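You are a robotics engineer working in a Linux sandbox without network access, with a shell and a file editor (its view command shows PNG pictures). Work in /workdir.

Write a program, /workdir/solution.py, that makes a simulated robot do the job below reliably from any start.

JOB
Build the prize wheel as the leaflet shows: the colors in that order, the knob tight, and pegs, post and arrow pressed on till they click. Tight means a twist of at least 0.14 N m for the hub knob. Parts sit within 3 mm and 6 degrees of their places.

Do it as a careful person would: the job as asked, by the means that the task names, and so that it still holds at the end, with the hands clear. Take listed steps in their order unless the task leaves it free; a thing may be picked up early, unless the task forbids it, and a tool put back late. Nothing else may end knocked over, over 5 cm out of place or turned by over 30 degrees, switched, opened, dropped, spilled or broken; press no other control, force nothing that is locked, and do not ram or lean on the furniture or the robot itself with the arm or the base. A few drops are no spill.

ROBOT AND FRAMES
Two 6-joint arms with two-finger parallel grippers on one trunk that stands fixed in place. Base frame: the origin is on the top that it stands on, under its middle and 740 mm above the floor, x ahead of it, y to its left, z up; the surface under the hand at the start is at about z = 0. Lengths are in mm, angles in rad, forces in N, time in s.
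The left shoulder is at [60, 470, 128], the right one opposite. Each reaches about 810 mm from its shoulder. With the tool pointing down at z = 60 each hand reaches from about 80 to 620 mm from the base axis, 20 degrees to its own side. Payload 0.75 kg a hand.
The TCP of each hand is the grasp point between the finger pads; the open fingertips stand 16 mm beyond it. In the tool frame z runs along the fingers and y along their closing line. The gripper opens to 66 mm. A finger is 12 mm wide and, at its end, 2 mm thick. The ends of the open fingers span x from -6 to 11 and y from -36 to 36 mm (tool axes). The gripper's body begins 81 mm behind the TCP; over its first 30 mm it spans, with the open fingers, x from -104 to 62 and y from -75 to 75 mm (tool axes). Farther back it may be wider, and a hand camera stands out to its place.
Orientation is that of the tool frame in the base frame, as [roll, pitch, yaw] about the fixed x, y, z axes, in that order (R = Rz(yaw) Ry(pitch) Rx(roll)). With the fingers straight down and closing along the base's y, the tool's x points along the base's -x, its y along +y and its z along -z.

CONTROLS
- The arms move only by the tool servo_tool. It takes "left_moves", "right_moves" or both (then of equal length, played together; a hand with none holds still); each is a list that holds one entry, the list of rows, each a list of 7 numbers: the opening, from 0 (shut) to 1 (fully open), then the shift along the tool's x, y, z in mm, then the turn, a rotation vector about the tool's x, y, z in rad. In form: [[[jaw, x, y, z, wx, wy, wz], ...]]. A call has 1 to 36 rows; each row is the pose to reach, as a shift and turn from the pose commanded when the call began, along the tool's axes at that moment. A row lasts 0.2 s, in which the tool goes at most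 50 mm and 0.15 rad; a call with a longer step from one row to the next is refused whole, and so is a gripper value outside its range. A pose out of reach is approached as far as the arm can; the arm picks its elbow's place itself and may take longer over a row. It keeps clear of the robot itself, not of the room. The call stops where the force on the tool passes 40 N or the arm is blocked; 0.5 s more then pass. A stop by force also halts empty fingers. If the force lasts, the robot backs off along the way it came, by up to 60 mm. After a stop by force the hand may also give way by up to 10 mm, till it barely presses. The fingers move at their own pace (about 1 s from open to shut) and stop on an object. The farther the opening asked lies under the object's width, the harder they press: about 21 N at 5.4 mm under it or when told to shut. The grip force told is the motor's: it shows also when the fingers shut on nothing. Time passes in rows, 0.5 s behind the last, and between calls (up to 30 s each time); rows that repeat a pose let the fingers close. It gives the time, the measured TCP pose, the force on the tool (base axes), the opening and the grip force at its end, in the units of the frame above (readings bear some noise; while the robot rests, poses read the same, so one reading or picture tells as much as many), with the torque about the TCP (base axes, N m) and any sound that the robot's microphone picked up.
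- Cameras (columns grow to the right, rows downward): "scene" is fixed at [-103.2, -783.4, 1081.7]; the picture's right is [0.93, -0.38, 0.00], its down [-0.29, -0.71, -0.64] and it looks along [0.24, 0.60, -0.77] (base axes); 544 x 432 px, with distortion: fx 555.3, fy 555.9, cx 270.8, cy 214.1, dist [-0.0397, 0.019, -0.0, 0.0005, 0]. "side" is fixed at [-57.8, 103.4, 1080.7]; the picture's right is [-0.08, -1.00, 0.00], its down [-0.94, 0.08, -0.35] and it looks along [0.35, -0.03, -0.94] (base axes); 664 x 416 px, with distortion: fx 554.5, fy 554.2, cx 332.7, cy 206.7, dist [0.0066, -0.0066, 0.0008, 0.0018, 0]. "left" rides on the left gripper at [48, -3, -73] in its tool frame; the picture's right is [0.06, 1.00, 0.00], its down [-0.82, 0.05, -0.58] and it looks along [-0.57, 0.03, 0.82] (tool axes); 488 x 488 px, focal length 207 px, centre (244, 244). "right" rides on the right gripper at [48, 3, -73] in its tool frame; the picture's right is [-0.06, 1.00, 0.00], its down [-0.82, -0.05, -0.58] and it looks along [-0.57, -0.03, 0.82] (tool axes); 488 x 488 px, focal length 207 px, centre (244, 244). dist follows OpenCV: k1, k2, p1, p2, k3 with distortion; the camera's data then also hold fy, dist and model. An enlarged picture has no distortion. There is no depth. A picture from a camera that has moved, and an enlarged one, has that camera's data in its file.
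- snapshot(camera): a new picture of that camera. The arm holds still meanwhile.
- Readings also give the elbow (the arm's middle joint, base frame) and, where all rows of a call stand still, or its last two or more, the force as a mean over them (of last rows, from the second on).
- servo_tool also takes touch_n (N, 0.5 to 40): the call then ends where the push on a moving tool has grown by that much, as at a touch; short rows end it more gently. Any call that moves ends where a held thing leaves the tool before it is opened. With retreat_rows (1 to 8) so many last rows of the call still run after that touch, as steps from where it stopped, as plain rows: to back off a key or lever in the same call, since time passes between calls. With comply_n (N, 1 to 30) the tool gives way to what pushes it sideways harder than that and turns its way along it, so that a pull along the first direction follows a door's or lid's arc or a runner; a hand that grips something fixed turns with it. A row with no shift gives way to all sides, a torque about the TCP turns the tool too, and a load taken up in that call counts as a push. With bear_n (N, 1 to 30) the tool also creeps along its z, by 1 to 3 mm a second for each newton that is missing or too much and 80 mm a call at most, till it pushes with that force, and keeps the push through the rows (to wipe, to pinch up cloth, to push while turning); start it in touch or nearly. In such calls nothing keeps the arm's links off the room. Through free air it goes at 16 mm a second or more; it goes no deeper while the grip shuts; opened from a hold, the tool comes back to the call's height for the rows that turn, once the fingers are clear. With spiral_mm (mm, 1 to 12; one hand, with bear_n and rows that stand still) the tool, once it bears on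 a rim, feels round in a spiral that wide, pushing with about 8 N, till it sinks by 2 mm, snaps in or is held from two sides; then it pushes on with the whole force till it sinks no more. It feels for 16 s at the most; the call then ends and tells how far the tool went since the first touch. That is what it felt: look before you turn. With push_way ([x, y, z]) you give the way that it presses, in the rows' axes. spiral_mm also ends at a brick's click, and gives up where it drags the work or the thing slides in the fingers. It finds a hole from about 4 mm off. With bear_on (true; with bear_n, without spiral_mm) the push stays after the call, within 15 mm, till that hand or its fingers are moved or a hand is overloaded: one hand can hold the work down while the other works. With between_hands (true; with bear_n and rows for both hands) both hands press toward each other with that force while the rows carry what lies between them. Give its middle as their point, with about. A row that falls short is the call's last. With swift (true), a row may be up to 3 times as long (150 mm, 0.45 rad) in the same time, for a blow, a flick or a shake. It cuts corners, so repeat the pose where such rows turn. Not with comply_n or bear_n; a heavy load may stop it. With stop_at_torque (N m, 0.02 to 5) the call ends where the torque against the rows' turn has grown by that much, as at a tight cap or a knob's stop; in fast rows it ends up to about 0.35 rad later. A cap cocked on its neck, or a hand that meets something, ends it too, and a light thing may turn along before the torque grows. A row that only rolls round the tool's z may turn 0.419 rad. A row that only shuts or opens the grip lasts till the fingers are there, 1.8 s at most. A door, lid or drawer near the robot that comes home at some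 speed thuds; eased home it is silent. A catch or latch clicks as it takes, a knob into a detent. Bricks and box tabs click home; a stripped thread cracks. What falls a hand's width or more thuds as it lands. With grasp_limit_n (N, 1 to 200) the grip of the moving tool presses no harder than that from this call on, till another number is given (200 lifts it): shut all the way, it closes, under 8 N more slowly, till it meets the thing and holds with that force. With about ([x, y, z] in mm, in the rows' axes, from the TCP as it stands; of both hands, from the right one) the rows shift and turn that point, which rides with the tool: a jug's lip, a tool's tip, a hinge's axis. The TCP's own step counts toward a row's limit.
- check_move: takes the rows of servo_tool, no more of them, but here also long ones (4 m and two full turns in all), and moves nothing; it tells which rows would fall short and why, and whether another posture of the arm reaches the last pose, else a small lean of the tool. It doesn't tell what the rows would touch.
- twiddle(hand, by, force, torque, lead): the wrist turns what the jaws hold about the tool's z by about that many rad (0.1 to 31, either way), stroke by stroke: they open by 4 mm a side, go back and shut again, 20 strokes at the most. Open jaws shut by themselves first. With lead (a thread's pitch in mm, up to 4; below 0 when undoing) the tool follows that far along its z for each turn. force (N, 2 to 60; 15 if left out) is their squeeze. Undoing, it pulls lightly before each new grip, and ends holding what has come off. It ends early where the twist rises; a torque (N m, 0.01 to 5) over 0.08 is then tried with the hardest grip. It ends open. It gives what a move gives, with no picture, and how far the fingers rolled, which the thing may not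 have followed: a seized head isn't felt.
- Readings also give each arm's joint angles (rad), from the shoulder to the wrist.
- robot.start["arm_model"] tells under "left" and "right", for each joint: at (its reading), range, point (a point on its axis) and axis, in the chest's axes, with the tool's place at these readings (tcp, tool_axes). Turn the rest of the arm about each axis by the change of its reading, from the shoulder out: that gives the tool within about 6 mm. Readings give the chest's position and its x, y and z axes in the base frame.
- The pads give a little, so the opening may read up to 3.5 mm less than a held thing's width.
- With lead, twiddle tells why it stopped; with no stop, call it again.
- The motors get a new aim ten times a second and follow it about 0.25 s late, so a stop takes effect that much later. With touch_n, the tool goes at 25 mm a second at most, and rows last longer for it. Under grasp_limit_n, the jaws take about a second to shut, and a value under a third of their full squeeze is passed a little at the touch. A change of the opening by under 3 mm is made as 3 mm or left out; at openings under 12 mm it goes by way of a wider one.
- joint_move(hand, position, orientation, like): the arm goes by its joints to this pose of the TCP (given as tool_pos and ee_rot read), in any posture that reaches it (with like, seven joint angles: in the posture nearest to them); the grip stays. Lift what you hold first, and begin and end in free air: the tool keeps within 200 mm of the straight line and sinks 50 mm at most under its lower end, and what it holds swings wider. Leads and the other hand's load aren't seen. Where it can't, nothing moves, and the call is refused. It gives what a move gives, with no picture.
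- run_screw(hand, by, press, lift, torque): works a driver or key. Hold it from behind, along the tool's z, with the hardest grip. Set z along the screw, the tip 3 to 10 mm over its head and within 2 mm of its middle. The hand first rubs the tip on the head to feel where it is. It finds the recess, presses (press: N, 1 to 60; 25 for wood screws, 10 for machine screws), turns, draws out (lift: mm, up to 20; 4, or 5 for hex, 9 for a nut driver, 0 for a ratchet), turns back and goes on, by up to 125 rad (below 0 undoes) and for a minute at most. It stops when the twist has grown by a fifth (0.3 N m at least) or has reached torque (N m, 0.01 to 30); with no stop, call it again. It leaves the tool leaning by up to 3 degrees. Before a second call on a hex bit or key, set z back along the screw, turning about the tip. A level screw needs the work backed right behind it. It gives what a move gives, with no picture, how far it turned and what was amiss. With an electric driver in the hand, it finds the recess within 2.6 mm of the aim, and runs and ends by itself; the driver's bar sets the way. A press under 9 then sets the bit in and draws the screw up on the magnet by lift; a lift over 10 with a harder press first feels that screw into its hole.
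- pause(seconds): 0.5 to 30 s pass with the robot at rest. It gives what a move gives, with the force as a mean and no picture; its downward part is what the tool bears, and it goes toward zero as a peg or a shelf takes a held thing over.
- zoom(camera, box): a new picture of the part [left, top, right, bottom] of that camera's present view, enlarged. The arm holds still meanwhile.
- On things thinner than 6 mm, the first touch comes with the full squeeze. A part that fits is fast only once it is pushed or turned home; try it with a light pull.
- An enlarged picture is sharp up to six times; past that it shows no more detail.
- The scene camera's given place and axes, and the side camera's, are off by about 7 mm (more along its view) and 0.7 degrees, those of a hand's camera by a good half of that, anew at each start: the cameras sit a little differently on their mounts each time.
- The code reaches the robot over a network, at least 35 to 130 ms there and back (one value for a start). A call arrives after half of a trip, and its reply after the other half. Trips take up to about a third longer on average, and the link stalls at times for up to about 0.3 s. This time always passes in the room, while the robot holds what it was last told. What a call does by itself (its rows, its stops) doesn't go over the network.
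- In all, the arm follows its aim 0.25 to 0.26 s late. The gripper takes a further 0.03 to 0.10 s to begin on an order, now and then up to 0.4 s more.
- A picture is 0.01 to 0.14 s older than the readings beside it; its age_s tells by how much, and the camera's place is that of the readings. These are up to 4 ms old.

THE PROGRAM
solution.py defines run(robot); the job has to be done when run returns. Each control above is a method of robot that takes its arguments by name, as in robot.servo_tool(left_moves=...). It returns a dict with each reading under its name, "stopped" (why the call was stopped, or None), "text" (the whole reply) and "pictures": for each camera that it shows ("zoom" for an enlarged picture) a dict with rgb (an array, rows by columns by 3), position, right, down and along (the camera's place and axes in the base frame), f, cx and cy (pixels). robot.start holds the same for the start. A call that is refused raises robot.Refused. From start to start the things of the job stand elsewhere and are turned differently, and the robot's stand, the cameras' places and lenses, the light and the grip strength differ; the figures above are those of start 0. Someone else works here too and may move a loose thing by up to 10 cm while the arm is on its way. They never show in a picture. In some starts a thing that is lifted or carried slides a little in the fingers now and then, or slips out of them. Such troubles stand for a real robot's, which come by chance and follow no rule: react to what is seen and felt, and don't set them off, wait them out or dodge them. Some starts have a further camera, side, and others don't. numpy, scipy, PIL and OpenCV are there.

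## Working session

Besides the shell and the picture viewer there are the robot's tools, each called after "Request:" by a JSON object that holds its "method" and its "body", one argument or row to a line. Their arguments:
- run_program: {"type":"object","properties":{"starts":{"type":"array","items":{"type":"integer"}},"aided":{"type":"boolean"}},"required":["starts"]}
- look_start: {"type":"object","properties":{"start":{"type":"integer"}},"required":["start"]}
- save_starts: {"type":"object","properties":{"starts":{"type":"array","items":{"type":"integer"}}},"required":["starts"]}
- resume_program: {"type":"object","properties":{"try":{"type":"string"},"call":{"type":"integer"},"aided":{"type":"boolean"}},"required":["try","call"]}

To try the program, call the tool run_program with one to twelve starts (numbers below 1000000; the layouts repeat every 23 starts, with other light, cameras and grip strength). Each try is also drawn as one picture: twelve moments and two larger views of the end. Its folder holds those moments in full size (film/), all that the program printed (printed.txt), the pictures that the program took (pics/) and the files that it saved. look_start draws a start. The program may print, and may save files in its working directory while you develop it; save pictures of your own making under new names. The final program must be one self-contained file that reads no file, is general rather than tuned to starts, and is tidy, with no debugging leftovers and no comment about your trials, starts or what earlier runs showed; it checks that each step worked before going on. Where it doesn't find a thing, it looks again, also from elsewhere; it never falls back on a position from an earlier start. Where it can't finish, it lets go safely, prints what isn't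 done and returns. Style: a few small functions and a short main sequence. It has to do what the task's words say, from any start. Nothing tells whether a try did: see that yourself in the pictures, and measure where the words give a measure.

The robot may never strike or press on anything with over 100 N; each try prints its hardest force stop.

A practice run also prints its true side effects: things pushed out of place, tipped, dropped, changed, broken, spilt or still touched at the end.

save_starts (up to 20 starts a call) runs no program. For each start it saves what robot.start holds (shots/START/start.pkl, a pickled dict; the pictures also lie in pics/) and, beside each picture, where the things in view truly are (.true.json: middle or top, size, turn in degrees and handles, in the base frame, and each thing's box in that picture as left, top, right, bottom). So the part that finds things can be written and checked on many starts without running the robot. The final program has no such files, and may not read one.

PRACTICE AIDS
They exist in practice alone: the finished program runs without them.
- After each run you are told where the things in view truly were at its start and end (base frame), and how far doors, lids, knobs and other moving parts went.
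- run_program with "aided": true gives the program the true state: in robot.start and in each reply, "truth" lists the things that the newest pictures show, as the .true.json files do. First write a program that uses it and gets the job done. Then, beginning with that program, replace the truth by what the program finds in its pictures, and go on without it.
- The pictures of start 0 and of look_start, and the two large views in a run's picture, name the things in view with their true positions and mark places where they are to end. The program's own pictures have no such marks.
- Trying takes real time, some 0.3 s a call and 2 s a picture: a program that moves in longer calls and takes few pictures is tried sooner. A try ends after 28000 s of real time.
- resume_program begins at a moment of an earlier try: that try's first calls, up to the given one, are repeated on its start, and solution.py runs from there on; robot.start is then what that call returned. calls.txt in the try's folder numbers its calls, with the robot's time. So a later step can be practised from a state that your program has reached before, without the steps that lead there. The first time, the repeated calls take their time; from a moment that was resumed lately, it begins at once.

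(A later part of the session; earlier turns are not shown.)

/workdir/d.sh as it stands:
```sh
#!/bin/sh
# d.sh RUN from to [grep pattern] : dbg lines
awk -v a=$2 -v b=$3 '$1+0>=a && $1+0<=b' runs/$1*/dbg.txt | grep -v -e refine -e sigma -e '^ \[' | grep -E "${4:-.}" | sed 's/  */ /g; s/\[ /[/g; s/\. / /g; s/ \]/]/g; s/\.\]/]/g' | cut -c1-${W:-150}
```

```bash
cd /workdir && cat src/j_hands.py
```

```text
# ---------------------------------------------------------------- looking closely

DISC_HEIGHT = 30.6


def hiders(bench, thing, *without):
    """The solids that may hide a thing from a camera."""
    return [solid for solid in bench.solids(thing, *without)[len(FIXTURES):] if norm(solid[1][:2, 3] - thing.middle[:2]) < 220]


def look_past(arm, centre, size):
    """A picture in which the held thing is masked."""
    view = arm.look(centre, size)
    for prism in arm.held.shape:
        view.cover(view.free, apply(arm.tool @ arm.carried, prism.points), 4)
    return view


def first_good(results, enough=0.8):
    """The first of some fits that is clearly right, or else the best."""
    best = None
    for result in results:
        best = max(best or result, result, key=Fit.merit)
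        if best.share > enough or best.total < 10:
            break
    return best


def around(where, distance):
    return [where] + [pose((*shift, 0)) @ where for shift in ring(distance, 6)]


def examine(bench, view, thing):
    """Corrects the place of a loose thing by a close view; tells whether it is there."""
    slack = (4, 4, *((2.5, 0.1, 0.1) if thing.rest is None else (0.4, 0.003, 0.003)), 0.001 if thing.kind == "bearing" else 0.2)
    result = first_good(settle([view], thing.kind, guess, hiders(bench, thing), slack, 5) for guess in around(thing.levelled, 6))
    dbg('examine', thing, result.count, round(result.share, 2), gap(thing.pose, result.pose))  #D
    there = result.share > (0.8 if thing.kind == "peg" and thing.rest is None else 0.68) and result.count > 20
    if there:
        thing.pose = result.pose
    return there


def verify(bench, thing):
    """Looks at a loose thing from close above; tells whether it is there."""
    views = (bench.view(arm, thing.middle, 215, size=extent(thing.kind)[1] + 40) for arm in bench.nearest(thing.middle))
    view = next(filter(None, views), None)
    there = view is not None and examine(bench, view, thing) and looks_right([view], thing)
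    return there and all(other is thing or norm(thing.middle - other.middle) > 8 for other in bench.things)


def check_hold(arm):
    """Measures how the held thing sits between the fingers; tells whether it was seen there."""
    thing, tips, expected = arm.held, arm.tool @ pose(TIPS), arm.tool @ arm.grasp
    view = arm.look(apply(expected, extent(thing.kind)[0]), extent(thing.kind)[1] + 18)
    slack, worth = ((0.7, 1.5, 0.7, 0.04, 0.03, 0.05), 20) if thing.kind in SNAP_FITS else ((0.7, 1, 0.7, 0.015, 0.015, 0.05), 2)
    prior = belief(expected, slack, tips)

    def attempt(x=0, z=0, turn=0, reach=4.0):
        guess = tips @ pose((x, 0, z), Y * turn) @ inv(tips) @ expected
        return fit_part([view], thing.kind, guess, (2.5, 0.8, 2.5, 0.01, 0.12, 0.04), reach, pivot=tips)

    result = first_good((attempt(reach=reach) for reach in (2.2, 4)), 0.87)
    if result.share < 0.87 or result.tempered(expected, prior, worth) is None:
        drop = -tips[2, [0, 2]] * extent(thing.kind)[0][2]
        slides = itertools.product([(0, 0), *ring(6, 4), 0.4 * drop, 0.7 * drop], (0, 0.2, -0.2, 0.45, -0.45, 0.8, -0.8))
        result = max([result] + [attempt(*shift, turn) for shift, turn in slides], key=Fit.merit)
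    steady = result.tempered(expected, prior, worth)
    carried = inv(arm.tool) @ (result.pose if steady is None else steady)
    dbg('hold', thing, result.count, round(result.share, 2), gap(arm.grasp, carried), arm.width, 'SLID' * (steady is None))  #D
    if result.share < 0.65:
        return False
    arm.carried = carried
    if steady is None:
        slide = pose(-TIPS) @ carried @ inv(arm.grasp) @ pose(TIPS)
        arm.grasp = pose(TIPS + slide[:3, 3] * (1, 0, 1), turn_of(slide) * Y) @ pose(-TIPS) @ arm.grasp
    return steady is not None or result.share > 0.85


def locate(bench, views, thing, slack):
    """Corrects the place of the base or the mounted disc; tells whether the views show it there."""
    base = bench.all("base")[0]
    base.pose = base.levelled
    if thing.parent:
        thing.place = flat(*AXLE, yaw_of(thing.place), DISC_HEIGHT)
    riders = [rider for rider in bench.things if rider.parent is thing]
    slacks, solids = (slack, slack, 0.7, 0.005, 0.005, 0.01 * slack), [(rider.shape, rider.place) for rider in riders]
    turns = sorted(np.linspace(-0.2, 0.2, 10), key=abs) if thing is base and slack > 1 else ()
    swung = [base.pose @ flat(*AXLE, turn) @ inv(flat(*AXLE)) for turn in turns]
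    result = first_good(fit_part(views, thing.kind, guess, slacks, 2 + 1.5 * slack, hiders(bench, thing, *riders), riders=solids)
                        for guess in around(thing.pose, 4 * slack) + swung)
    dbg('locate', thing, result.count, round(result.share, 2), gap(thing.pose, result.pose))  #D
    there = result.share > 0.55 and result.count > 20
    if there:
        base.pose = pose(gap(thing.pose, result.pose)[:3]) @ base.pose
        thing.pose = result.pose
    return there


def is_askew(kind, off, sharp):
    """Whether a part is too far off its seat; one view tells its height and tilt less sharply than several."""
    off, limits = np.r_[off[:2], max(off[2], 0), off[3:]], [2.6, 2.6, 2.5, 0.11, 0.11, np.inf]
    if kind == "wedge":
        off, limits = off - (0.5, 0, 0, 0, 0.025, 0), [2.2, 1.9, 2.4, 0.06, 0.07, 0.04]
    return (abs(off) > np.maximum(limits, 0 if sharp else (0, 0, 4.5, 0.11, 0.11, 0))).any()


def check_seat(bench, views, thing):
    """Counts a part as mounted if the views show it on the seat that it was brought to, and as loose if not."""
    (parent, seat), before = thing.seat, thing.pose
    thing.parent, thing.place = parent, raised(seat, thing.thread)
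    result = first_good(fit_part(views, thing.kind, guess, (2, 2, 1.5, 0.05, 0.05, 0.05), 4, hiders(bench, thing))
                        for guess in around(thing.pose, 5) + [raised(thing.pose, 5)])
    off = gap(np.eye(4), inv(thing.pose) @ result.pose)
    there = result.share > (0.4 if thing.kind == "knob" else 0.55 if len(views) > 2 else 0.7) and looks_right(views, thing)
    dbg('seat', thing, result.count, round(result.share, 2), off, there)  #D
    if there and thing.kind == "knob" and norm(off[:2]) < 3:
        thing.thread = max(thing.thread + off[2] * (abs(off[2]) > 1.5), 0)
    elif not there or is_askew(thing.kind, off, len(views) > 2):
        thing.parent, thing.place, thing.rest = None, result.pose if there else before, None if there else thing.rest
    elif thing.kind == "disc":
        thing.pose = result.pose
    return thing.parent is not None


# ---------------------------------------------------------------- looking for what is not where it was

LEVELS = PLATE_TOP, DISC_HEIGHT + 9, DISC_HEIGHT + 21


def candidates(bench, views, thing, spot):
    """What may be a thing around a spot, lying in any of its ways on the table or on the wheel."""
    riders, wheel = [rider for rider in bench.things if rider.parent is thing], bench.all("base")[0].middle[:2]
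    solids = bench.solids(thing, *riders) + [(SHAPES["leaflet"], bench.leaflet[1])]
    places = [(spot, 240, 0)] + [(wheel, 160, level) for level in LEVELS if norm(spot - wheel) < 130 and thing.kind != "base"]
    for (centre, radius, level), way in itertools.product(places, range(len(RESTS[thing.kind]))):
        for found in search(views, thing.kind, solids, 3, np.clip([centre - radius, centre + radius], *TABLE), 0.7, way, level):
            if thing.kind != "wedge" or same_hue(found.hue, thing.hue):
                yield found


def find_again(bench, thing):
    """Looks for a thing first nearby, then on the wheel and all over the table, and makes sure of it from close by."""
    last, wheel = (np.clip(other.middle[:2], *TABLE) for other in (thing, bench.all("base")[0]))
    looks = [(bench.nearest(np.r_[spot, 0])[0], spot, yaw, 340) for spot in (last, wheel) for yaw in (0, 1.4, -1.4)]
    looks += [(arm, np.array([x, y * SIDE[arm.name]]), 0, 0) for spots in (SURVEY, SECOND_SURVEY) for arm in bench.arms for x, y in spots]
    before, views, tried = (thing.pose, thing.rest), [], []
    for arm, spot, yaw, size in looks:
        views += filter(None, [bench.view(arm, (*spot, 0), 300, yaw, size=size * (thing.kind not in ("base", "disc")))])
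        for found in sorted(candidates(bench, views[-3:], thing, spot), key=lambda found: -found.share):
            mark = np.r_[found.middle, 10 * found.pose[2, 2]]
            if sum(norm(mark - other) < 6 for other in tried) < 1 + (found.share > 0.85):
                tried.append(mark)
                thing.pose, thing.rest = found.pose, found.rest
                dbg('found again?', thing, last, found.middle, found.share)  #D
                if verify(bench, thing):
                    return
                thing.pose, thing.rest = before
    uncover = apply(flat(0, 0, 2 * SIXTH), bench.slid) if norm(bench.slid) > 20 else bench.hub - thing.middle
    raise Trouble(f"the {thing} is lost", uncover)


def match_colours(views, disc, wedges):
    """Counts the disc's turn in whole pockets by the colours of the wedges on it."""
    def miss(place):
        disc.place = place
        return sum(min(hue_gap(hue, wedge.hue) + 40 * (saturation < 0.3), 40) for wedge in wedges for hue, saturation, _ in [tint(views, wedge)])

    disc.place = min([disc.place @ flat(0, 0, k * SIXTH) for k in range(6)], key=miss)


def look_over(bench, parts):
    """Finds the wheel anew with an empty hand, and checks the seats of these parts."""
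    base, disc = bench.all("base")[0], bench.all("disc")[0]
    arm = bench.nearest(bench.hub)[0]
    views = list(filter(None, [bench.view(arm, bench.hub + Z * 30, 240, *angles, size=300) for angles in ANGLES]))
    seen = disc.parent and locate(bench, views, disc, 3)
    if not locate(bench, views, base, 3) and not seen:
        return find_again(bench, base)
    if seen:
        locate(bench, views, disc, 1)
        match_colours(views, disc, [wedge for wedge in bench.all("wedge") if wedge.parent])
    for part in parts:
        if part.seat:
            check_seat(bench, views, part)


# ---------------------------------------------------------------- taking and placing

def come_down(arm, tool):
    arm.play(column(arm, tool, 10)[::-1] + [arm.model.joints(tool)])


def go_up(arm):
    arm.play(column(arm, arm.model.tool(arm.goal), 8))


def moved(before, after):
    step = gap(before, after)
    return norm(step[:3]) > 5 or norm(step[3:]) > 0.2


def approach(bench, thing, parent, seats):
    """Brings an open hand close over a thing, following it if it has moved; returns the plan for it."""
    for _ in range(6):
        room = bench.room(thing)
        picks = {(arm, grip): pick for (arm, grip), pick in pick_options(room, bench.arms, thing).items()
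                 if arm.is_allowed(pick[1] @ grip.tool, grip.opening())}
        if not picks:
            if not verify(bench, thing):
                find_again(bench, thing)
            elif not (2 < norm(bench.to_plate(thing)) < 45 and slide_wheel(bench, bench.to_plate(thing))):
                drag(bench, thing)
            continue
        targets = [parent.pose @ seat for seat in seats]
        arm, grip, target, final = plan(room, bench.arms, thing, picks, targets, room if seats else bench.room_with_wheel())
        thing.pose = picks[arm, grip][1]
        planned, size, arm.jaw = thing.pose, extent(thing.kind)[1] + 20, OPEN
        bench.travel(arm, planned @ grip.tool)
        there = examine(bench, arm.look(thing.middle, size), thing)
        if there and not moved(planned, thing.pose):
            arm.grip(grip.opening())
            tool = thing.pose @ grip.tool
            top = max(apply(thing.pose, prism.points)[:, 2].max() for prism in thing.shape)
            come_down(arm, raised(tool, top + 10 - apply(tool, TIPS)[2]))
            there = examine(bench, arm.look(thing.middle, size), thing)
            if there and not moved(planned, thing.pose):
                return arm, grip, target, final
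        if not there:
            find_again(bench, thing)
            thing.shunned += [(arm, grip)] * (not moved(planned, thing.pose))
    raise Trouble(f"no hand gets at the {thing}")


def take(arm, thing, grip):
    """Picks a thing up from close over it."""
    arm.hover(thing.pose @ grip.tool, TIPS, 0.8)
    arm.sink(thing.pose @ grip.tool, TIPS)
    arm.grip(0)
    dbg('grip', arm.width, arm.reply[arm.name + '_grip_force'])  #D
    if abs(arm.width - grip.width + 1) > 4:
        raise Trouble(f"the fingers missed the {thing}")
    carried = inv(arm.tool) @ thing.pose
    arm.carried = arm.grasp = pose(-Y * (carried @ grip.tool)[1, 3]) @ carried
    arm.held, arm.hold, arm.clicked, thing.seat = thing, grip, False, None
    go_up(arm)
    if not check_hold(arm):
        raise Trouble(f"the {thing} sits badly in the hand")


def let_go(arm, leeway):
    """Opens the fingers and lifts the hand."""
    if arm.held:
        arm.held.pose, arm.held = arm.tool @ arm.carried, None
    arm.grip(max(arm.jaw, arm.width + 2 + leeway))
    go_up(arm)


def lower_and_let_go(bench, arm, tool):
    """Comes down with the tool turned as in a pose till the held thing stands, and lets it go."""
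    tool = raised(tool, -bench.room().spare(apply(tool, np.r_[finger_points(arm.width), arm.load]), 0))
    come_down(arm, raised(tool, 8))
    arm.glide(raised(tool, -1.5), 2.5)
    let_go(arm, 10)


def set_down(bench, arm, where):
    """Sets the held thing on the table, allowing for how it sits in the hand if the arm can."""
    thing, tool = arm.held, where @ arm.hold.tool
    bench.travel(arm, tool)
    if check_hold(arm) and bench.room().cost(arm, arm.model.joints(raised(where @ inv(arm.carried), 6)), arm.width) < np.inf:
        tool = where @ inv(arm.carried)
    lower_and_let_go(bench, arm, tool)
    thing.pose, thing.rest, thing.seat, thing.in_the_way = where, rest_of(thing.kind, where), None, False


def put_aside(bench, arm):
    """Sets the held thing down on a free spot."""
    where = stopover(bench.room(), arm.held, {(arm, arm.hold): 0}, {(arm, arm.hold): 0})[3]
    if where is None:
        raise Trouble(f"there is no room for the {arm.held}")
    set_down(bench, arm, where)


def way_out(room, thing):
    """The shift along which a thing can slide to a roomy spot nearby."""
    spots, spare = room.free_spots(extent(thing.kind)[1] / 2)
    outline = np.concatenate([apply(thing.pose, prism.points) for prism in thing.shape]) * (1, 1, 0) + Z
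    ways = np.insert(spots - thing.middle[:2], 2, 0, 1)
    for way in ways[np.argsort(norm(ways) - 2 * np.clip(spare, 0, 25))][:200]:
        if norm(way) > 30 and all(room.spare(outline + way * share, 0) > 0 for share in np.linspace(15 / norm(way), 1, 12)):
            return way
    raise Trouble(f"there is no room for the {thing}")


def drag(bench, thing):
    """Presses the shut fingertips on a thing that they can't take, and draws it into the open."""
    room = bench.room(thing)
    way, top = way_out(room, thing), (*thing.middle[:2], -2 - Room([thing.solid]).spare(thing.middle[None] * (1, 1, 0), 7))
    holds = itertools.product(bench.arms, upright_grips(top, [(yaw, 0) for yaw in TURNS[::2]]))
    costs = [(grip.cost + sum(hold_cost(room, arm, where, grip, 0, 25) for where in (np.eye(4), pose(way))), arm, grip.tool)
             for arm, grip in holds]
    for cost, arm, tool in sorted(costs, key=cheapest):
        if cost < np.inf and arm.is_allowed(tool, 0):
            dbg('drag', thing, arm.name, cost, way, tool[:3, 2])  #D
            arm.jaw = 0
            bench.travel(arm, tool)
            come_down(arm, raised(tool, 8))
            arm.glide(tool, 2.5)
            arm.glide(pose(way) @ tool, 4, push=6)
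            go_up(arm)
            thing.pose = pose(way) @ thing.pose
            return
    raise Trouble(f"no hand can reach the {thing}")


def free_hands(bench):
    """Lifts the hands after a trouble, and puts aside what they still hold."""
    for arm in bench.arms:
        thing = arm.held
        arm.relax()
        if thing and arm.width > min(grip.width for grip in GRIPS[thing.kind]) - 5:
            go_up(arm)
            put_aside(bench, arm)
        else:
            let_go(arm, 4)
            if thing and bench.room(thing).spare(thing.pose[None, :3, 3], 7) > 12:
                thing.rest = usual_rest(thing.kind)
                thing.pose = thing.levelled
            elif thing:
                thing.rest = None
```

```bash
cd /workdir && cat src/i_bench.py src/h_plan.py
```

```text
# ---------------------------------------------------------------- the two arms and what they know of the table

class Bench:
    def __init__(self, robot):
        self.arms = [Arm(robot, name) for name in SIDE]
        self.things, self.views, self.colours, self.home = [], [], None, None
        self.leaflet = leaflet_steps(700), flat(500, 0) @ LEANING

    def all(self, kind):
        return [thing for thing in self.things if thing.kind == kind]

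    @property
    def hub(self):
        return apply(self.all("base")[0].pose, (*AXLE, 0))

    @property
    def slid(self):
        """How far the wheel is from where it stood when its knob was tightened."""
        return np.zeros(3) if self.home is None else (self.hub - self.home) * (1, 1, 0)

    def to_plate(self, thing):
        """The level step from a thing to the nearest point of the base's plate."""
        plate = self.all("base")[0].pose
        return (apply(plate, np.clip(apply(inv(plate), thing.middle), -PLATE_CORNER, PLATE_CORNER)) - thing.middle) * (1, 1, 0)

    def solids(self, *without):
        without += tuple(arm.held for arm in self.arms)
        return FIXTURES + [thing.solid for thing in self.things if thing not in without]

    def nearest(self, point):
        """The arms, the nearer to a point first."""
        return sorted(self.arms, key=lambda arm: norm(point - shoulder(arm.name)))

    def room(self, *without):
        return Room(self.solids(*without) + [self.leaflet])

    def room_with_wheel(self, *without):
        """The room as it is once the wheel is built."""
        return Room(self.solids(*without) + [self.leaflet, (WHEEL, self.all("base")[0].pose)])

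    def way(self, arm, tool):
        """The path that brings a hand up, and over to the safe height above a pose; None where there is none."""
        up, end = column(arm, arm.model.tool(arm.goal)), column(arm, tool)[-1]
        over = None if up[-1] is None or end is None else self.room().route(arm, up[-1], end)
        return over and up + over

    def move(self, arm, tool):
        path = self.way(arm, tool)
        if not path:
            raise Trouble(f"no free way for the {arm.name} arm")
        arm.play(path)

    def park(self, arm):
        rest = flat(290, 430 * SIDE[arm.name], 0, 240) @ DOWN
        if norm(gap(arm.tool, rest)[:3]) > 40:
            self.move(arm, rest)

    def travel(self, arm, tool):
        for other in self.arms:
            if other is not arm:
                self.park(other)
        self.move(arm, tool)

    def view(self, arm, target, distance=330, yaw=0.0, tilt=0.0, roll=0.0, size=0):
        """A picture of a point from above, or from as near to that as the arm can get; None where it can't."""
        target, room, best = np.array(target, float), self.room(), (np.inf, None)
        heading = np.arctan2(*(target - shoulder(arm.name))[1::-1])
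        for extra, lean in itertools.product((0, 30, 60), np.arange(-0.8, 0.7, 0.2)):
            tool = pose(turn=Z * (heading + yaw)) @ DOWN @ pose(turn=Y * (tilt + lean)) @ pose(turn=X * roll)
            tool[:3, 3] = target - tool[:3, :3] @ (CAMERA[arm.name][:3, 3] + (distance + extra) * np.array([-0.13, 0, 0.99]))
            if apply(tool, np.r_[BODY, [TIPS]])[:, 2].min() > SAFE_HEIGHT:
                cost = room.cost(arm, arm.model.joints(tool), OPEN) + 2.5 * abs(lean) + extra / 40
                best = min(best, (cost, tool), key=cheapest)
        if best[1] is not None and self.way(arm, best[1]):
            arm.jaw = OPEN
            self.travel(arm, best[1])
            return arm.look(target, size)


# ---------------------------------------------------------------- getting to know the table

SURVEY = [(330, 420), (540, 400), (520, 130), (310, 150), (340, 20), (90, 60), (110, 280)]
SECOND_SURVEY = [(230, 520), (430, 520), (600, 270), (420, 270), (480, 20), (200, 20), (210, 240), (20, 200), (30, 330)]
ANGLES = [(0, 0, 0.35), (1.2, 0, 0), (2.3, 0.3, -0.3), (0.3, -0.4, -0.35), (-1.2, 0, 0), (-2.3, 0.3, 0.3)]
PARTS = {"base": 1, "disc": 1, "wedge": 6, "arrow": 1, "knob": 1, "bearing": 1, "peg": 6, "post": 1}
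ROUGH = (10, 10, 10, 0.05, 0.05, 0.05)


def survey(bench, spots, distance=330, yaw=0.0):
    views = [bench.view(arm, (x, y * SIDE[arm.name], 0), distance, yaw * SIDE[arm.name]) for arm in bench.arms for x, y in spots]
    return [view for view in views if view]


def rough_fit(view):
    """The base as one view shows it, fitted from many guesses since the camera's pose is only roughly known."""
    guesses = [guess for guess in likely_places([view], "base", [], TABLE, 3, 5.0) if looks_right([view], Thing("base", guess))]
    best = max((settle([view], "base", guess, [], ROUGH, 20) for guess in guesses), key=Fit.merit, default=None)
    for _ in range(3 if best and best.count > 40 else 0):
        shifts = [np.r_[(best.pose[:3, 3] - view.eye) * 0.06, 0, 0, 0], *np.eye(6)[3:] * 0.07]
        guesses = [nudge(best.pose, shift * sign) for shift in shifts for sign in (1, -1)] + [best.pose @ flat(0, 0, np.pi)]
        best = max([best] + [fit([view], SHAPES["base"], guess, ROUGH, 12) for guess in guesses], key=Fit.merit)
    return best


def rough_base(views):
    """The views that agree on the base before the arms are calibrated, each with its fit."""
    for view in views:
        view.base = view.base or rough_fit(view)
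    found = [(view, view.base) for view in views if view.base and view.base.count > 60 and view.base.share > 0.72]

    def agreeing(result):
        return [(view, other) for view, other in found if (abs(gap(result.pose, other.pose)) < (60, 60, 50, 0.2, 0.2, 0.3)).all()]
    return max((agreeing(result) for _, result in found), key=lambda group: sum(result.count for _, result in group), default=[])


def refine(bench, sightings, things):
    """Adjusts the arms' models, the views and the things' places to sightings; returns the share of them that agree."""
    models = {arm.name: arm.model for arm in bench.arms}
    places = adjust(models, sightings, [thing.pose for thing in things])
    for thing, where in zip(things, places):
        thing.pose = where
    for view in bench.views:
        view.place(models[view.arm])
    dbg('refine', ' '.join('%s%d:%.0f' % (s.arm[0], s.key, norm(s.miss(models[s.arm], places[s.key]))) for s in sightings))  #D
    return np.mean([norm(s.miss(models[s.arm], places[s.key])) < 6 for s in sightings])


def calibrate(bench):
    """Learns where the hands and their cameras truly are, from many views of the large parts; tells if that worked."""
    found = rough_base(bench.views)
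    if not found:
        return False
    base = Thing("base", max(found, key=lambda pair: pair[1].count)[1].pose, usual_rest("base"))
    bench.views += filter(None, [bench.view(arm, base.pose[:3, 3] * (1, 1, 0), 240, *angles) for arm in bench.arms for angles in ANGLES])
    found = rough_base(bench.views)
    if min(sum(view.arm == name for view, _ in found) for name in SIDE) < 3:
        return False
    refine(bench, [Sighting(view, 0, result) for view, result in found], [base])
    things = [base]
    for slack, reach, more in ((6, 9, ()), (3, 5, ("disc", "wedge")), (1.5, 2, ())):
        for kind in more:
            things += search(bench.views, kind, FIXTURES + [thing.solid for thing in things], PARTS[kind], least=0.5)
        sightings = []
        for view, (key, thing) in itertools.product(bench.views, enumerate(things)):
            if norm(thing.middle - view.eye) < 480:
                result = fit_part([view], thing.kind, thing.pose, slack * np.array([1, 1, 1, 0.0033, 0.0033, 0.005]), reach)
                if result.count > (15 if thing.kind == "wedge" else 60) and result.share > 0.65:
                    sightings.append(Sighting(view, key, result))
        agreed = refine(bench, sightings, things) if sightings else 0
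    bench.things = [base]
    return agreed > 0.75


def touch_table(bench, arm, tool):
    """Touches down lightly from a pose; returns the height at which the fingertips seem to be then."""
    arm.jaw = 20
    bench.travel(arm, tool)
    come_down(arm, tool)
    for depth in (6, 5, 4):
        arm.dip(depth)
        if apply(arm.model.tool(arm.goal), TIPS)[2] < apply(arm.tool, TIPS)[2] - 4:
            break
    height = apply(arm.tool, finger_points(arm.width))[:, 2].min()
    dbg('touch', arm.name, tool[:2, 3], height, depth, arm.reply[arm.name + '_force'])  #D
    arm.dip(-10)
    return height


def touch_off(bench, arm):
    """Learns the length of a hand's fingers at a free spot of the table; where something else is met, at another."""
    room, tried = bench.room(), []
    spots, _ = room.free_spots(40)
    for spot in spots[np.argsort(norm(spots - (330, 130 * SIDE[arm.name])))]:
        tool = flat(*spot, np.arctan2(*(spot - shoulder(arm.name)[:2])[::-1]), 8) @ DOWN @ pose(-TIPS)
        if len(tried) < 3 and all(norm(spot - other) > 130 for other in tried) and room.approach_cost(arm, tool, 20, 20) < 3:
            tried.append(spot)
            longer = arm.model.longer + touch_table(bench, arm, tool)
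            if -3 < longer < 4.5:
                arm.model.longer = longer
                return


def find_parts(bench, all_ways=False):
    """Adds the parts that the views show and that are not known yet; returns what is still missing."""
    if not bench.colours:
        leaflet, bench.colours = find_leaflet(bench.views)
        if leaflet:
            bench.leaflet = leaflet_steps(424), leaflet.pose
    board = SHAPES["leaflet"], bench.leaflet[1]
    for kind, count in PARTS.items():
        for way in range(len(RESTS[kind]) if all_ways else 1):
            if len(bench.all(kind)) < count:
                for thing in search(bench.views, kind, bench.solids() + [board], count + 4, way=way):
                    sure = thing.share > 0.86 and len(near(bench.views, thing.middle)) > 1
                    if len(bench.all(kind)) < count and (sure or verify(bench, thing)):
                        bench.things.append(thing)
    name_colours(bench.all("wedge"))
    return [kind for kind, count in PARTS.items() if len(bench.all(kind)) < count] + ["leaflet"] * (not bench.colours)


def get_to_know(bench):
    for yaw in (0, 0.6, -0.6):
        bench.things, bench.views = [], survey(bench, SURVEY, 330, yaw)
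        if calibrate(bench):
            break
    else:
        raise Trouble("the base was not found")
    missing = find_parts(bench)
    for yaw in (0.8, -0.8):
        if missing:
            dbg('missing', missing)  #D
            bench.views += survey(bench, SECOND_SURVEY, 260, yaw)
            missing = find_parts(bench, yaw < 0)
    if "disc" in missing:
        raise Trouble("the disc was not found")
    for arm in bench.arms[::-1]:
        touch_off(bench, arm)
    dbg(' '.join('%s(%d,%d)%.2f' % (t, *t.middle[:2], t.share) for t in bench.things), missing)  #D


# ---------------------------------------------------------------- choosing an arm and a grip

TURNS = np.arange(24) * np.pi / 12
TILTS = (0, 0.25, -0.25, 0.5, -0.5, 0.75, -0.75)
TIPS = np.array([3.5, 0, 16])
# how far above its seat a part first meets what it goes on, and how far the fingers open beyond it to let go
ENTRY = {"bearing": 55, "disc": 43, "knob": 12, "wedge": 4.5, "peg": 10.3, "post": 14.7, "arrow": 9.2}
RELEASE = dict.fromkeys(ENTRY, 9) | {"wedge": 5, "peg": 5}
# how far the fingers open beyond a part to take it, and how far they may slide down one that is pressed home
LEEWAY, OVERSHOOT = 7.0, 4.0
SNAP_FITS = "peg", "post", "arrow"
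# the cost of setting a part down on its way
DETOUR = 3.5


class Grip:
    """The tool's pose on a part, from where the lowest fingertip goes. A grip that is not final only serves to move the part."""

    def __init__(self, spot, yaw, width, tilt, roll=0.0, cost=0.0, final=True):
        rise = 4.8 * abs(np.sin(tilt)) + (width + LEEWAY) / 2 * abs(np.sin(roll))
        self.tool = spot @ pose(Z * rise, Z * yaw) @ DOWN @ pose(turn=X * roll) @ pose(turn=Y * tilt) @ pose(-TIPS)
        self.width, self.cost, self.final = width, cost + 6 * abs(roll), final

    def opening(self, leeway=LEEWAY):
        return min(self.width + leeway, OPEN)

    def is_like(self, other):
        return self.width == other.width and norm(self.tool[:3, 2] - other.tool[:3, 2]) < 0.15


def upright_grips(spot, sides, tilts=TILTS, rolls=(0,), final=True):
    return [Grip(pose(spot), yaw, width, tilt, roll, 3 * abs(tilt), final and not roll)
            for yaw, width in sides for tilt in tilts for roll in rolls]


def slanted_grips(spot, width, rolls=(0,), cost=0.0):
    """Grips on a thing that lies on its side. Taken aslant from its top end, it can be stood up; best with the camera above."""
    return [Grip(spot, yaw, width, tilt * side, roll, cost + (3 * abs(tilt - 0.7) + 0.5 * (side < 0) if tilt > 0.5 else abs(tilt)),
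                 tilt > 0.5 and abs(roll) < 0.25)
            for yaw, side in ((0, 1), (np.pi, -1)) for tilt in (0.7, 0.61, 0.52, 0.3, 0, -0.3, -0.6) for roll in rolls]


ROUND = {width: [(yaw, width) for yaw in TURNS] for width in (13, 30, 32, 33)}
ACROSS = [(np.pi / 2, 51), (-np.pi / 2, 51)]
GRIPS = {"bearing": upright_grips(Z * 2, ROUND[32]),
         "disc": upright_grips(Z * 12, ROUND[30]),
         "knob": [Grip(flat(0, 0, yaw, 3) @ pose(-X * TIPS[0]), yaw=0, width=33, tilt=0) for yaw in TURNS[1::2]] +
                 upright_grips(Z * 3, ROUND[33][::2], TILTS[1:], final=False),
         "wedge": upright_grips(Z * 6.5, ACROSS, np.arange(-3, 4) * 0.2) +
                  [grip for y in (-9, 0, 9) for grip in upright_grips((0, y, 1.5), ACROSS, TILTS, (-0.15, 0, 0.15), False)],
         "peg": slanted_grips(inv(LYING) @ pose((1.5, 0, 1.2)), 13, (0, 0.17, -0.17, 0.34, -0.34)),
         "post": upright_grips(Z * 28, [(k * np.pi / 2, (13.8, 19.3)[k % 2]) for k in range(4)]) +
                 [grip for (rest, *_), width in zip(RESTS["post"][1:], (19.3, 13.8))
                  for grip in slanted_grips(inv(rest) @ pose((2, 0, 2)), width, cost=3)],
         "arrow": upright_grips(Z * 2.5, [(0, 15.7), (np.pi, 15.7)], TILTS, (0, 0.2, -0.2))}


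def points_down(tool):
    return tool[2, 2] < -0.4


def hold_cost(room, arm, where, grip, leeway, rise):
    tool = where @ grip.tool
    return room.approach_cost(arm, tool, grip.opening(leeway), rise) if points_down(tool) else np.inf


def options(room, holds, places, leeway, rise, sunk=0.0):
    """For each arm and grip that can hold a thing at one of the places: the least cost, and that place."""
    found, known = {}, {}
    for (arm, grip), where in itertools.product(holds, places):
        key = arm.name, grip.width, (np.round(where @ grip.tool, 2) + 0.0).tobytes()
        if key not in known:
            known[key] = hold_cost(room, arm, where, grip, leeway, rise)
            if sunk and known[key] < np.inf:
                known[key] += 3 * (room.spare(apply(where @ grip.tool, finger_points(grip.opening(leeway))), 0) < sunk)
        if known[key] < found.get((arm, grip), (np.inf,))[0]:
            found[arm, grip] = known[key], where
    return found


def stopover(room, thing, firsts, seconds):
    """The best way to set a thing down on the table with one of the first holds, for one of the second: cost, arm, grip, place."""
    spots, spare = room.free_spots(extent(thing.kind)[1] / 2 + 8)
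    best, rests = (np.inf, None, None, None), [usual_rest(thing.kind)]
    if thing.rest is not None and thing.rest[2, 2] < rests[0][2, 2]:
        rests.append(thing.rest)
    for rest, *arms in itertools.product(rests, *(dict.fromkeys(arm for arm, _ in costs) for costs in (firsts, seconds))):
        holds = [sorted(((cost, arm, grip) for (owner, grip), cost in costs.items() if owner is arm and points_down(rest @ grip.tool)),
                        key=cheapest)[:8] for arm, costs in zip(arms, (firsts, seconds))]
        far = np.max([abs(norm(spots - shoulder(arm.name)[:2]) - 380) for arm in arms], 0)
        chosen = []
        for spot in spots[np.argsort(np.clip(far, 80, None) - 2 * np.clip(spare, 0, 25))] if all(holds) else ():
            if all(norm(spot - other) > 35 for other in chosen) and len(chosen) < (5 if best[0] < np.inf else 25):
                chosen.append(spot)
                for yaw in TURNS[::2]:
                    where = flat(*spot, yaw) @ rest @ pose(-extent(thing.kind)[0] * (1, 1, 0))
                    down, up = (min(((cost + hold_cost(room, arm, where, grip, LEEWAY, 25), arm, grip) for cost, arm, grip in some),
                                    key=cheapest) for some in holds)
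                    best = min(best, (down[0] + up[0], *down[1:], where), key=cheapest)
    return best


def pick_options(room, arms, thing):
    spins = TURNS[::2] if thing.kind == "peg" and thing.pose[2, 2] > 0.9 else [0]
    return options(room, itertools.product(arms, GRIPS[thing.kind]), [thing.levelled @ flat(0, 0, spin) for spin in spins], LEEWAY, 25)


def plan(room, arms, thing, picks, seats, later):
    """Which of the arms and grips that can pick a thing to use, where to bring it, and whether that is one of its seats.

    With no seats it is only to be moved, to where it can be taken in the room as that will be later."""
    holds = [(arm, grip) for arm in arms for grip in GRIPS[thing.kind]
             if grip.final and ((arm, grip) in picks or grip.cost < 1 or thing.kind == "post")]
    places = dict.fromkeys(holds, (0, None))
    if seats:
        places = options(room, holds, seats, RELEASE[thing.kind], ENTRY[thing.kind] + 12, OVERSHOOT * (thing.kind in SNAP_FITS))
    own = {(arm, grip): grip.cost + 2 * sum(arm is other and grip.is_like(failed) for other, failed in thing.shunned)
           for arm, grip in {*picks, *places}}
    firsts, seconds = ({key: cost + own[key] for key, (cost, _) in found.items()} for found in (picks, places))
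    if not seconds:
        raise Trouble(f"no hand can mount the {thing}", min((shoulder(arm.name) - seats[0][:3, 3] for arm in arms), key=norm))
    cost, *best = min(((picks[key][0] + seconds[key], *key, places[key][1], True) for key in seconds if seats and key in picks),
                      key=cheapest, default=(np.inf,))
    if cost > min(firsts.values()) + min(seconds.values()) + DETOUR:
        relay = stopover(later, thing, firsts, seconds)
        cost, *best = min((cost, *best), (relay[0] + DETOUR, *relay[1:], False), key=cheapest)
    if cost == np.inf:
        raise Trouble(f"no way to bring the {thing} to its seat")
    dbg('plan', thing, best[0].name, GRIPS[thing.kind].index(best[1]), round(cost, 1), '' if best[3] else ('RELAY', best[2][:2, 3]))  #D
    return best
```

```bash
cd /workdir && W=220 ./d.sh 053_start102 498 700 | head -70; grep -n "" runs/053_start102/calls.txt | sed -n 505,535p | cut -c1-150
```

```text
 498 locate disc 385 0.9 [-0.01 0.03 0.58 -0 0 -0]
 498 seat blue wedge 128 0.98 [1.31 -0.18 -1.37 0.01 -0 -0.01] True
 498 CHECKPOINT blue wedge cpu 190
 504 plan yellow wedge right 139 9.7 ('RELAY', array([360.05, -345]))
 506 examine yellow wedge 158 0.89 [1.07 -0.32 0.26 -0.01 -0 -0]
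 509 examine yellow wedge 251 0.96 [0.45 -0.56 0.72 0 0 -0.01]
 512 hover 2 3.45 [-0.02 -0.49 0.11]
 514 sink [-0.41 1.22 0.22]
 515 grip 50.4 33.4
 516 TEXT servo_tool stopped in row 10 (right hand): the held thing left the tool; the commanded pose is now the measured one
 517 TROUBLE the right arm stopped in row 10 (right hand): the held thing left the tool; the commanded pose is now the measured one
 517 CHECKPOINT trouble cpu 192
 536 locate disc 3477 0.92 [0.25 0.27 0.32 0 -0 0]
 536 locate base 482 0.95 [-0.19 -0.07 -0.01 0 0 -0]
 536 locate disc 3472 0.92 [0.1 0.07 0.32 0 -0 0]
 539 examine yellow wedge 52 0.31 [7.51 0.61 -0.18 -0 0 0.03]
 548 found again? yellow wedge [34.79 -340.95] [358.07 28.02 59.73] 0.95
 551 examine yellow wedge 90 0.45 [4.94 4.65 1.13 -0.11 -0.07 -0.01]
 582 found again? yellow wedge [34.79 -340.95] [363.9 29.03 55.33] 0.82
 585 examine yellow wedge 85 0.46 [-3.84 5.58 0.23 0.02 0.12 -0.02]
 614 found again? yellow wedge [34.79 -340.95] [65.7 -336.71 7.04] 0.88
 616 examine yellow wedge 26 0.2 [0.11 0.1 0.05 0 0 -0.03]
 632 FURTHER the yellow wedge is lost
 650 locate disc 3537 0.94 [0.02 -0.3 0.38 0 -0 0]
 650 locate base 480 0.96 [-0.08 0.08 -0.27 0 -0 0]
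 650 locate disc 3537 0.94 [0.14 -0.08 0.38 0 -0 -0]
 653 locate disc 377 0.94 [-0.01 1.14 1.31 -0 0 -0]
 655 slide left [26.97 26.97 0] [('wheel base', [340.0, -53.0, 37.0], -90.0, 0), ('hub knob', [340.0, -15.0, 72.0], 34.0, 0)]
 656 swing [29.73 20.4 1.65] [-6.2, -15.5, 0.3] [('wheel base', [340.0, -52.0, 37.0], -90.0, 0), ('hub knob', [340.0, -15.0, 72.0], 34.0, 0)]
 657 swing [7.05 -0.07 1.11] [1.4, -26.0, 5.3] [('wheel base', [360.0, -34.0, 37.0], -96.0, 0), ('hub knob', [364.0, 4.0, 72.0], 29.0, 0)]
 658 swing [-3.55 -6.22 0.84] [-19.1, 7.9, -4.6] [('wheel base', [370.0, -28.0, 37.0], -98.0, 0), ('hub knob', [375.0, 9.0, 72.0], 26.0, 0)]
 659 swing [-5.89 -3.18 1.64] [-13.4, 7.6, -3.8] [('wheel base', [370.0, -28.0, 37.0], -98.0, 0), ('hub knob', [375.0, 10.0, 72.0], 26.0, 0)]
 675 locate disc 2987 0.76 [2.52 -5 0.36 -0.01 0 -0.12]
 675 locate base 564 0.92 [-4.92 -0.13 -0.47 -0 0 -0.15]
 675 locate disc 2955 0.76 [-0.68 0.52 0.36 -0.01 0 0.15]
 679 examine yellow wedge 55 0.33 [7.35 0.8 0.06 -0 -0 0.05]
 688 found again? yellow wedge [34.79 -340.95] [400.9 50.47 56.22] 0.89
 691 examine yellow wedge 76 0.41 [1.33 -0.07 -0.8 -0.03 -0.06 0.02]
505:505 886.7 s servo_tool
506:506 886.8 s zoom
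507:507 888.2 s servo_tool
508:508 891.6 s servo_tool
509:509 891.7 s zoom
510:510 893.5 s servo_tool
511:511 894.5 s servo_tool
512:512 895.5 s servo_tool
513:513 897.3 s servo_tool
514:514 898.7 s servo_tool
515:515 900.1 s servo_tool
516:516 903.3 s servo_tool
517:517 904.1 s joint_move
518:518 904.9 s joint_move
519:519 906.3 s servo_tool
520:520 907.6 s servo_tool
521:521 908.5 s joint_move
522:522 909.8 s servo_tool
523:523 912.2 s servo_tool
524:524 920.4 s servo_tool
525:525 922.4 s servo_tool
526:526 922.4 s zoom
527:527 928.2 s servo_tool
528:528 928.2 s zoom
529:529 932.4 s servo_tool
530:530 932.5 s zoom
531:531 938.5 s servo_tool
532:532 938.6 s zoom
533:533 945.2 s servo_tool
534:534 945.3 s zoom
535:535 949.6 s servo_tool
```

```bash
cd /workdir && W=220 ./d.sh 053_start111 400 800 | tail -70
```

```text
 518 hold red wedge 138 1.0 [0.09 0.16 -0.08 0 0 -0] 50.0 
 520 hold red wedge 137 1.0 [0.21 0.08 -0.29 0 -0 -0] 50.0 
 524 CHECKPOINT red wedge cpu 208
 524 plan red wedge left 10 0.7 
 527 examine red wedge 203 0.96 [2.98 0.85 0.35 -0 -0 -0]
 530 examine red wedge 214 0.98 [0.19 -0.12 0.07 -0 -0 0]
 532 hover 1 3.1 [-0.02 -0.06 -0]
 533 sink [-0.22 0.21 0.19]
 534 grip 50.0 33.5
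 536 hold red wedge 192 0.98 [0.05 -0.03 0.04 -0 -0 -0] 50.0 
 538 hold red wedge 196 0.99 [0.03 -0.02 0.08 -0 -0 0] 50.0 
 539 locate disc 280 0.95 [-0.53 1.52 0.69 0 -0 0]
 541 hold red wedge 196 0.99 [0.01 -0.08 -0.02 0 -0 0] 50.0 
 542 locate disc 432 0.92 [0.1 0.17 0.84 0 0 -0]
 550 hover 7 5.3 [-0.2 0.18 -0.01]
 551 dip [-0.8 -0.75 4.53] [1.3, -0.9, 4.4]
 552 dip [0.7 0.83 -0.98] [-11.0, 14.2, -0.1]
 552 down [0.7 0.83 -0.98] [-11.0, 14.2, -0.1]
 555 locate disc 381 0.9 [-0.09 -0.02 0.93 -0 0 0.01]
 555 seat red wedge 110 0.93 [1.35 -1.02 -1.9 -0.07 -0.03 0] True
 555 CHECKPOINT red wedge cpu 211
 558 examine orange wedge 143 0.7 [0.05 0.01 -0.16 -0 0 0]
 558 TROUBLE there is no room for the orange wedge
 558 CHECKPOINT trouble cpu 212
 576 locate disc 2815 0.86 [0.65 -0.37 0.24 0 -0 -0]
 576 locate base 522 0.93 [-0.17 0.13 -1.1 -0 0 0.01]
 576 locate disc 2819 0.86 [0.18 -0.33 0.24 0 -0 -0.01]
 579 examine orange wedge 145 0.71 [-0.42 0.22 0.03 -0 -0 0]
 581 examine orange wedge 143 0.7 [0.19 -0.16 0.02 -0 -0 -0]
 581 TROUBLE there is no room for the orange wedge
 581 CHECKPOINT trouble cpu 220
 599 locate disc 2816 0.86 [-0.03 -0.08 0.43 0 -0 0]
 599 locate base 525 0.94 [-0.17 0.38 -1.03 -0 0.01 0]
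 599 locate disc 2808 0.86 [0.17 -0.39 0.43 0 -0 -0]
 602 examine orange wedge 146 0.71 [0.2 -0.21 0.06 0 0 -0]
 604 examine orange wedge 143 0.7 [-0.18 0.16 0.03 0 -0 0]
 604 TROUBLE there is no room for the orange wedge
 604 CHECKPOINT trouble cpu 227
 622 locate disc 2846 0.87 [0.09 -0.06 0.24 0 -0 -0]
 622 locate base 529 0.94 [-0.23 0.22 -0.64 -0 -0 -0]
 622 locate disc 2849 0.87 [0.23 -0.1 0.24 0 -0 0]
 625 examine orange wedge 145 0.71 [-0.19 -0.17 -0.02 0 -0 -0]
 627 examine orange wedge 142 0.69 [-0.09 0.21 -0.13 -0 0 0]
 627 TROUBLE there is no room for the orange wedge
 627 CHECKPOINT trouble cpu 237
 645 locate disc 2712 0.83 [0 0.02 0.19 0 0 0]
 645 locate base 528 0.94 [-0.31 0.26 -1.04 0 0 0]
 645 locate disc 2714 0.83 [0.31 -0.34 0.19 0 0 -0]
 648 examine orange wedge 144 0.7 [0.04 -0.08 0.25 0 -0 -0]
 650 examine orange wedge 144 0.7 [0.03 0.18 -0.17 -0 0 0]
 650 TROUBLE there is no room for the orange wedge
 650 CHECKPOINT trouble cpu 245
 668 locate disc 2679 0.82 [-0.19 0.08 0.38 -0 -0 -0]
 668 locate base 515 0.92 [-0.13 -0.1 -0.89 0 0 -0.01]
 668 locate disc 2682 0.82 [0.14 0.29 0.38 0 -0 0.01]
 671 examine orange wedge 144 0.7 [0.36 -0.25 0.03 -0 -0 -0]
 673 examine orange wedge 148 0.72 [-0.3 0.14 -0.05 0 0 0]
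 673 TROUBLE there is no room for the orange wedge
 673 CHECKPOINT trouble cpu 252
 691 locate disc 2775 0.85 [0.15 0.15 0.24 0 -0 -0]
 691 locate base 526 0.94 [-0.32 0.12 -1.05 -0 0 0.01]
 691 locate disc 2774 0.85 [0.32 -0.33 0.24 0 -0 -0.01]
 694 examine orange wedge 147 0.73 [0.11 -0.24 0.08 0 -0 -0]
 696 examine orange wedge 141 0.69 [-0.31 0.4 0.01 -0 0 0]
 696 TROUBLE there is no room for the orange wedge
 696 CHECKPOINT trouble cpu 259
 714 locate disc 2858 0.88 [-0.14 -0.05 0.36 0 -0 -0]
 714 locate base 537 0.97 [-0.15 0.22 -0.75 -0 0 -0]
 714 locate disc 2863 0.88 [0.15 -0.15 0.36 0 -0 0]
 717 examine orange wedge 144 0.7 [0.26 -0.3 0.04 0 -0 -0.01]
```

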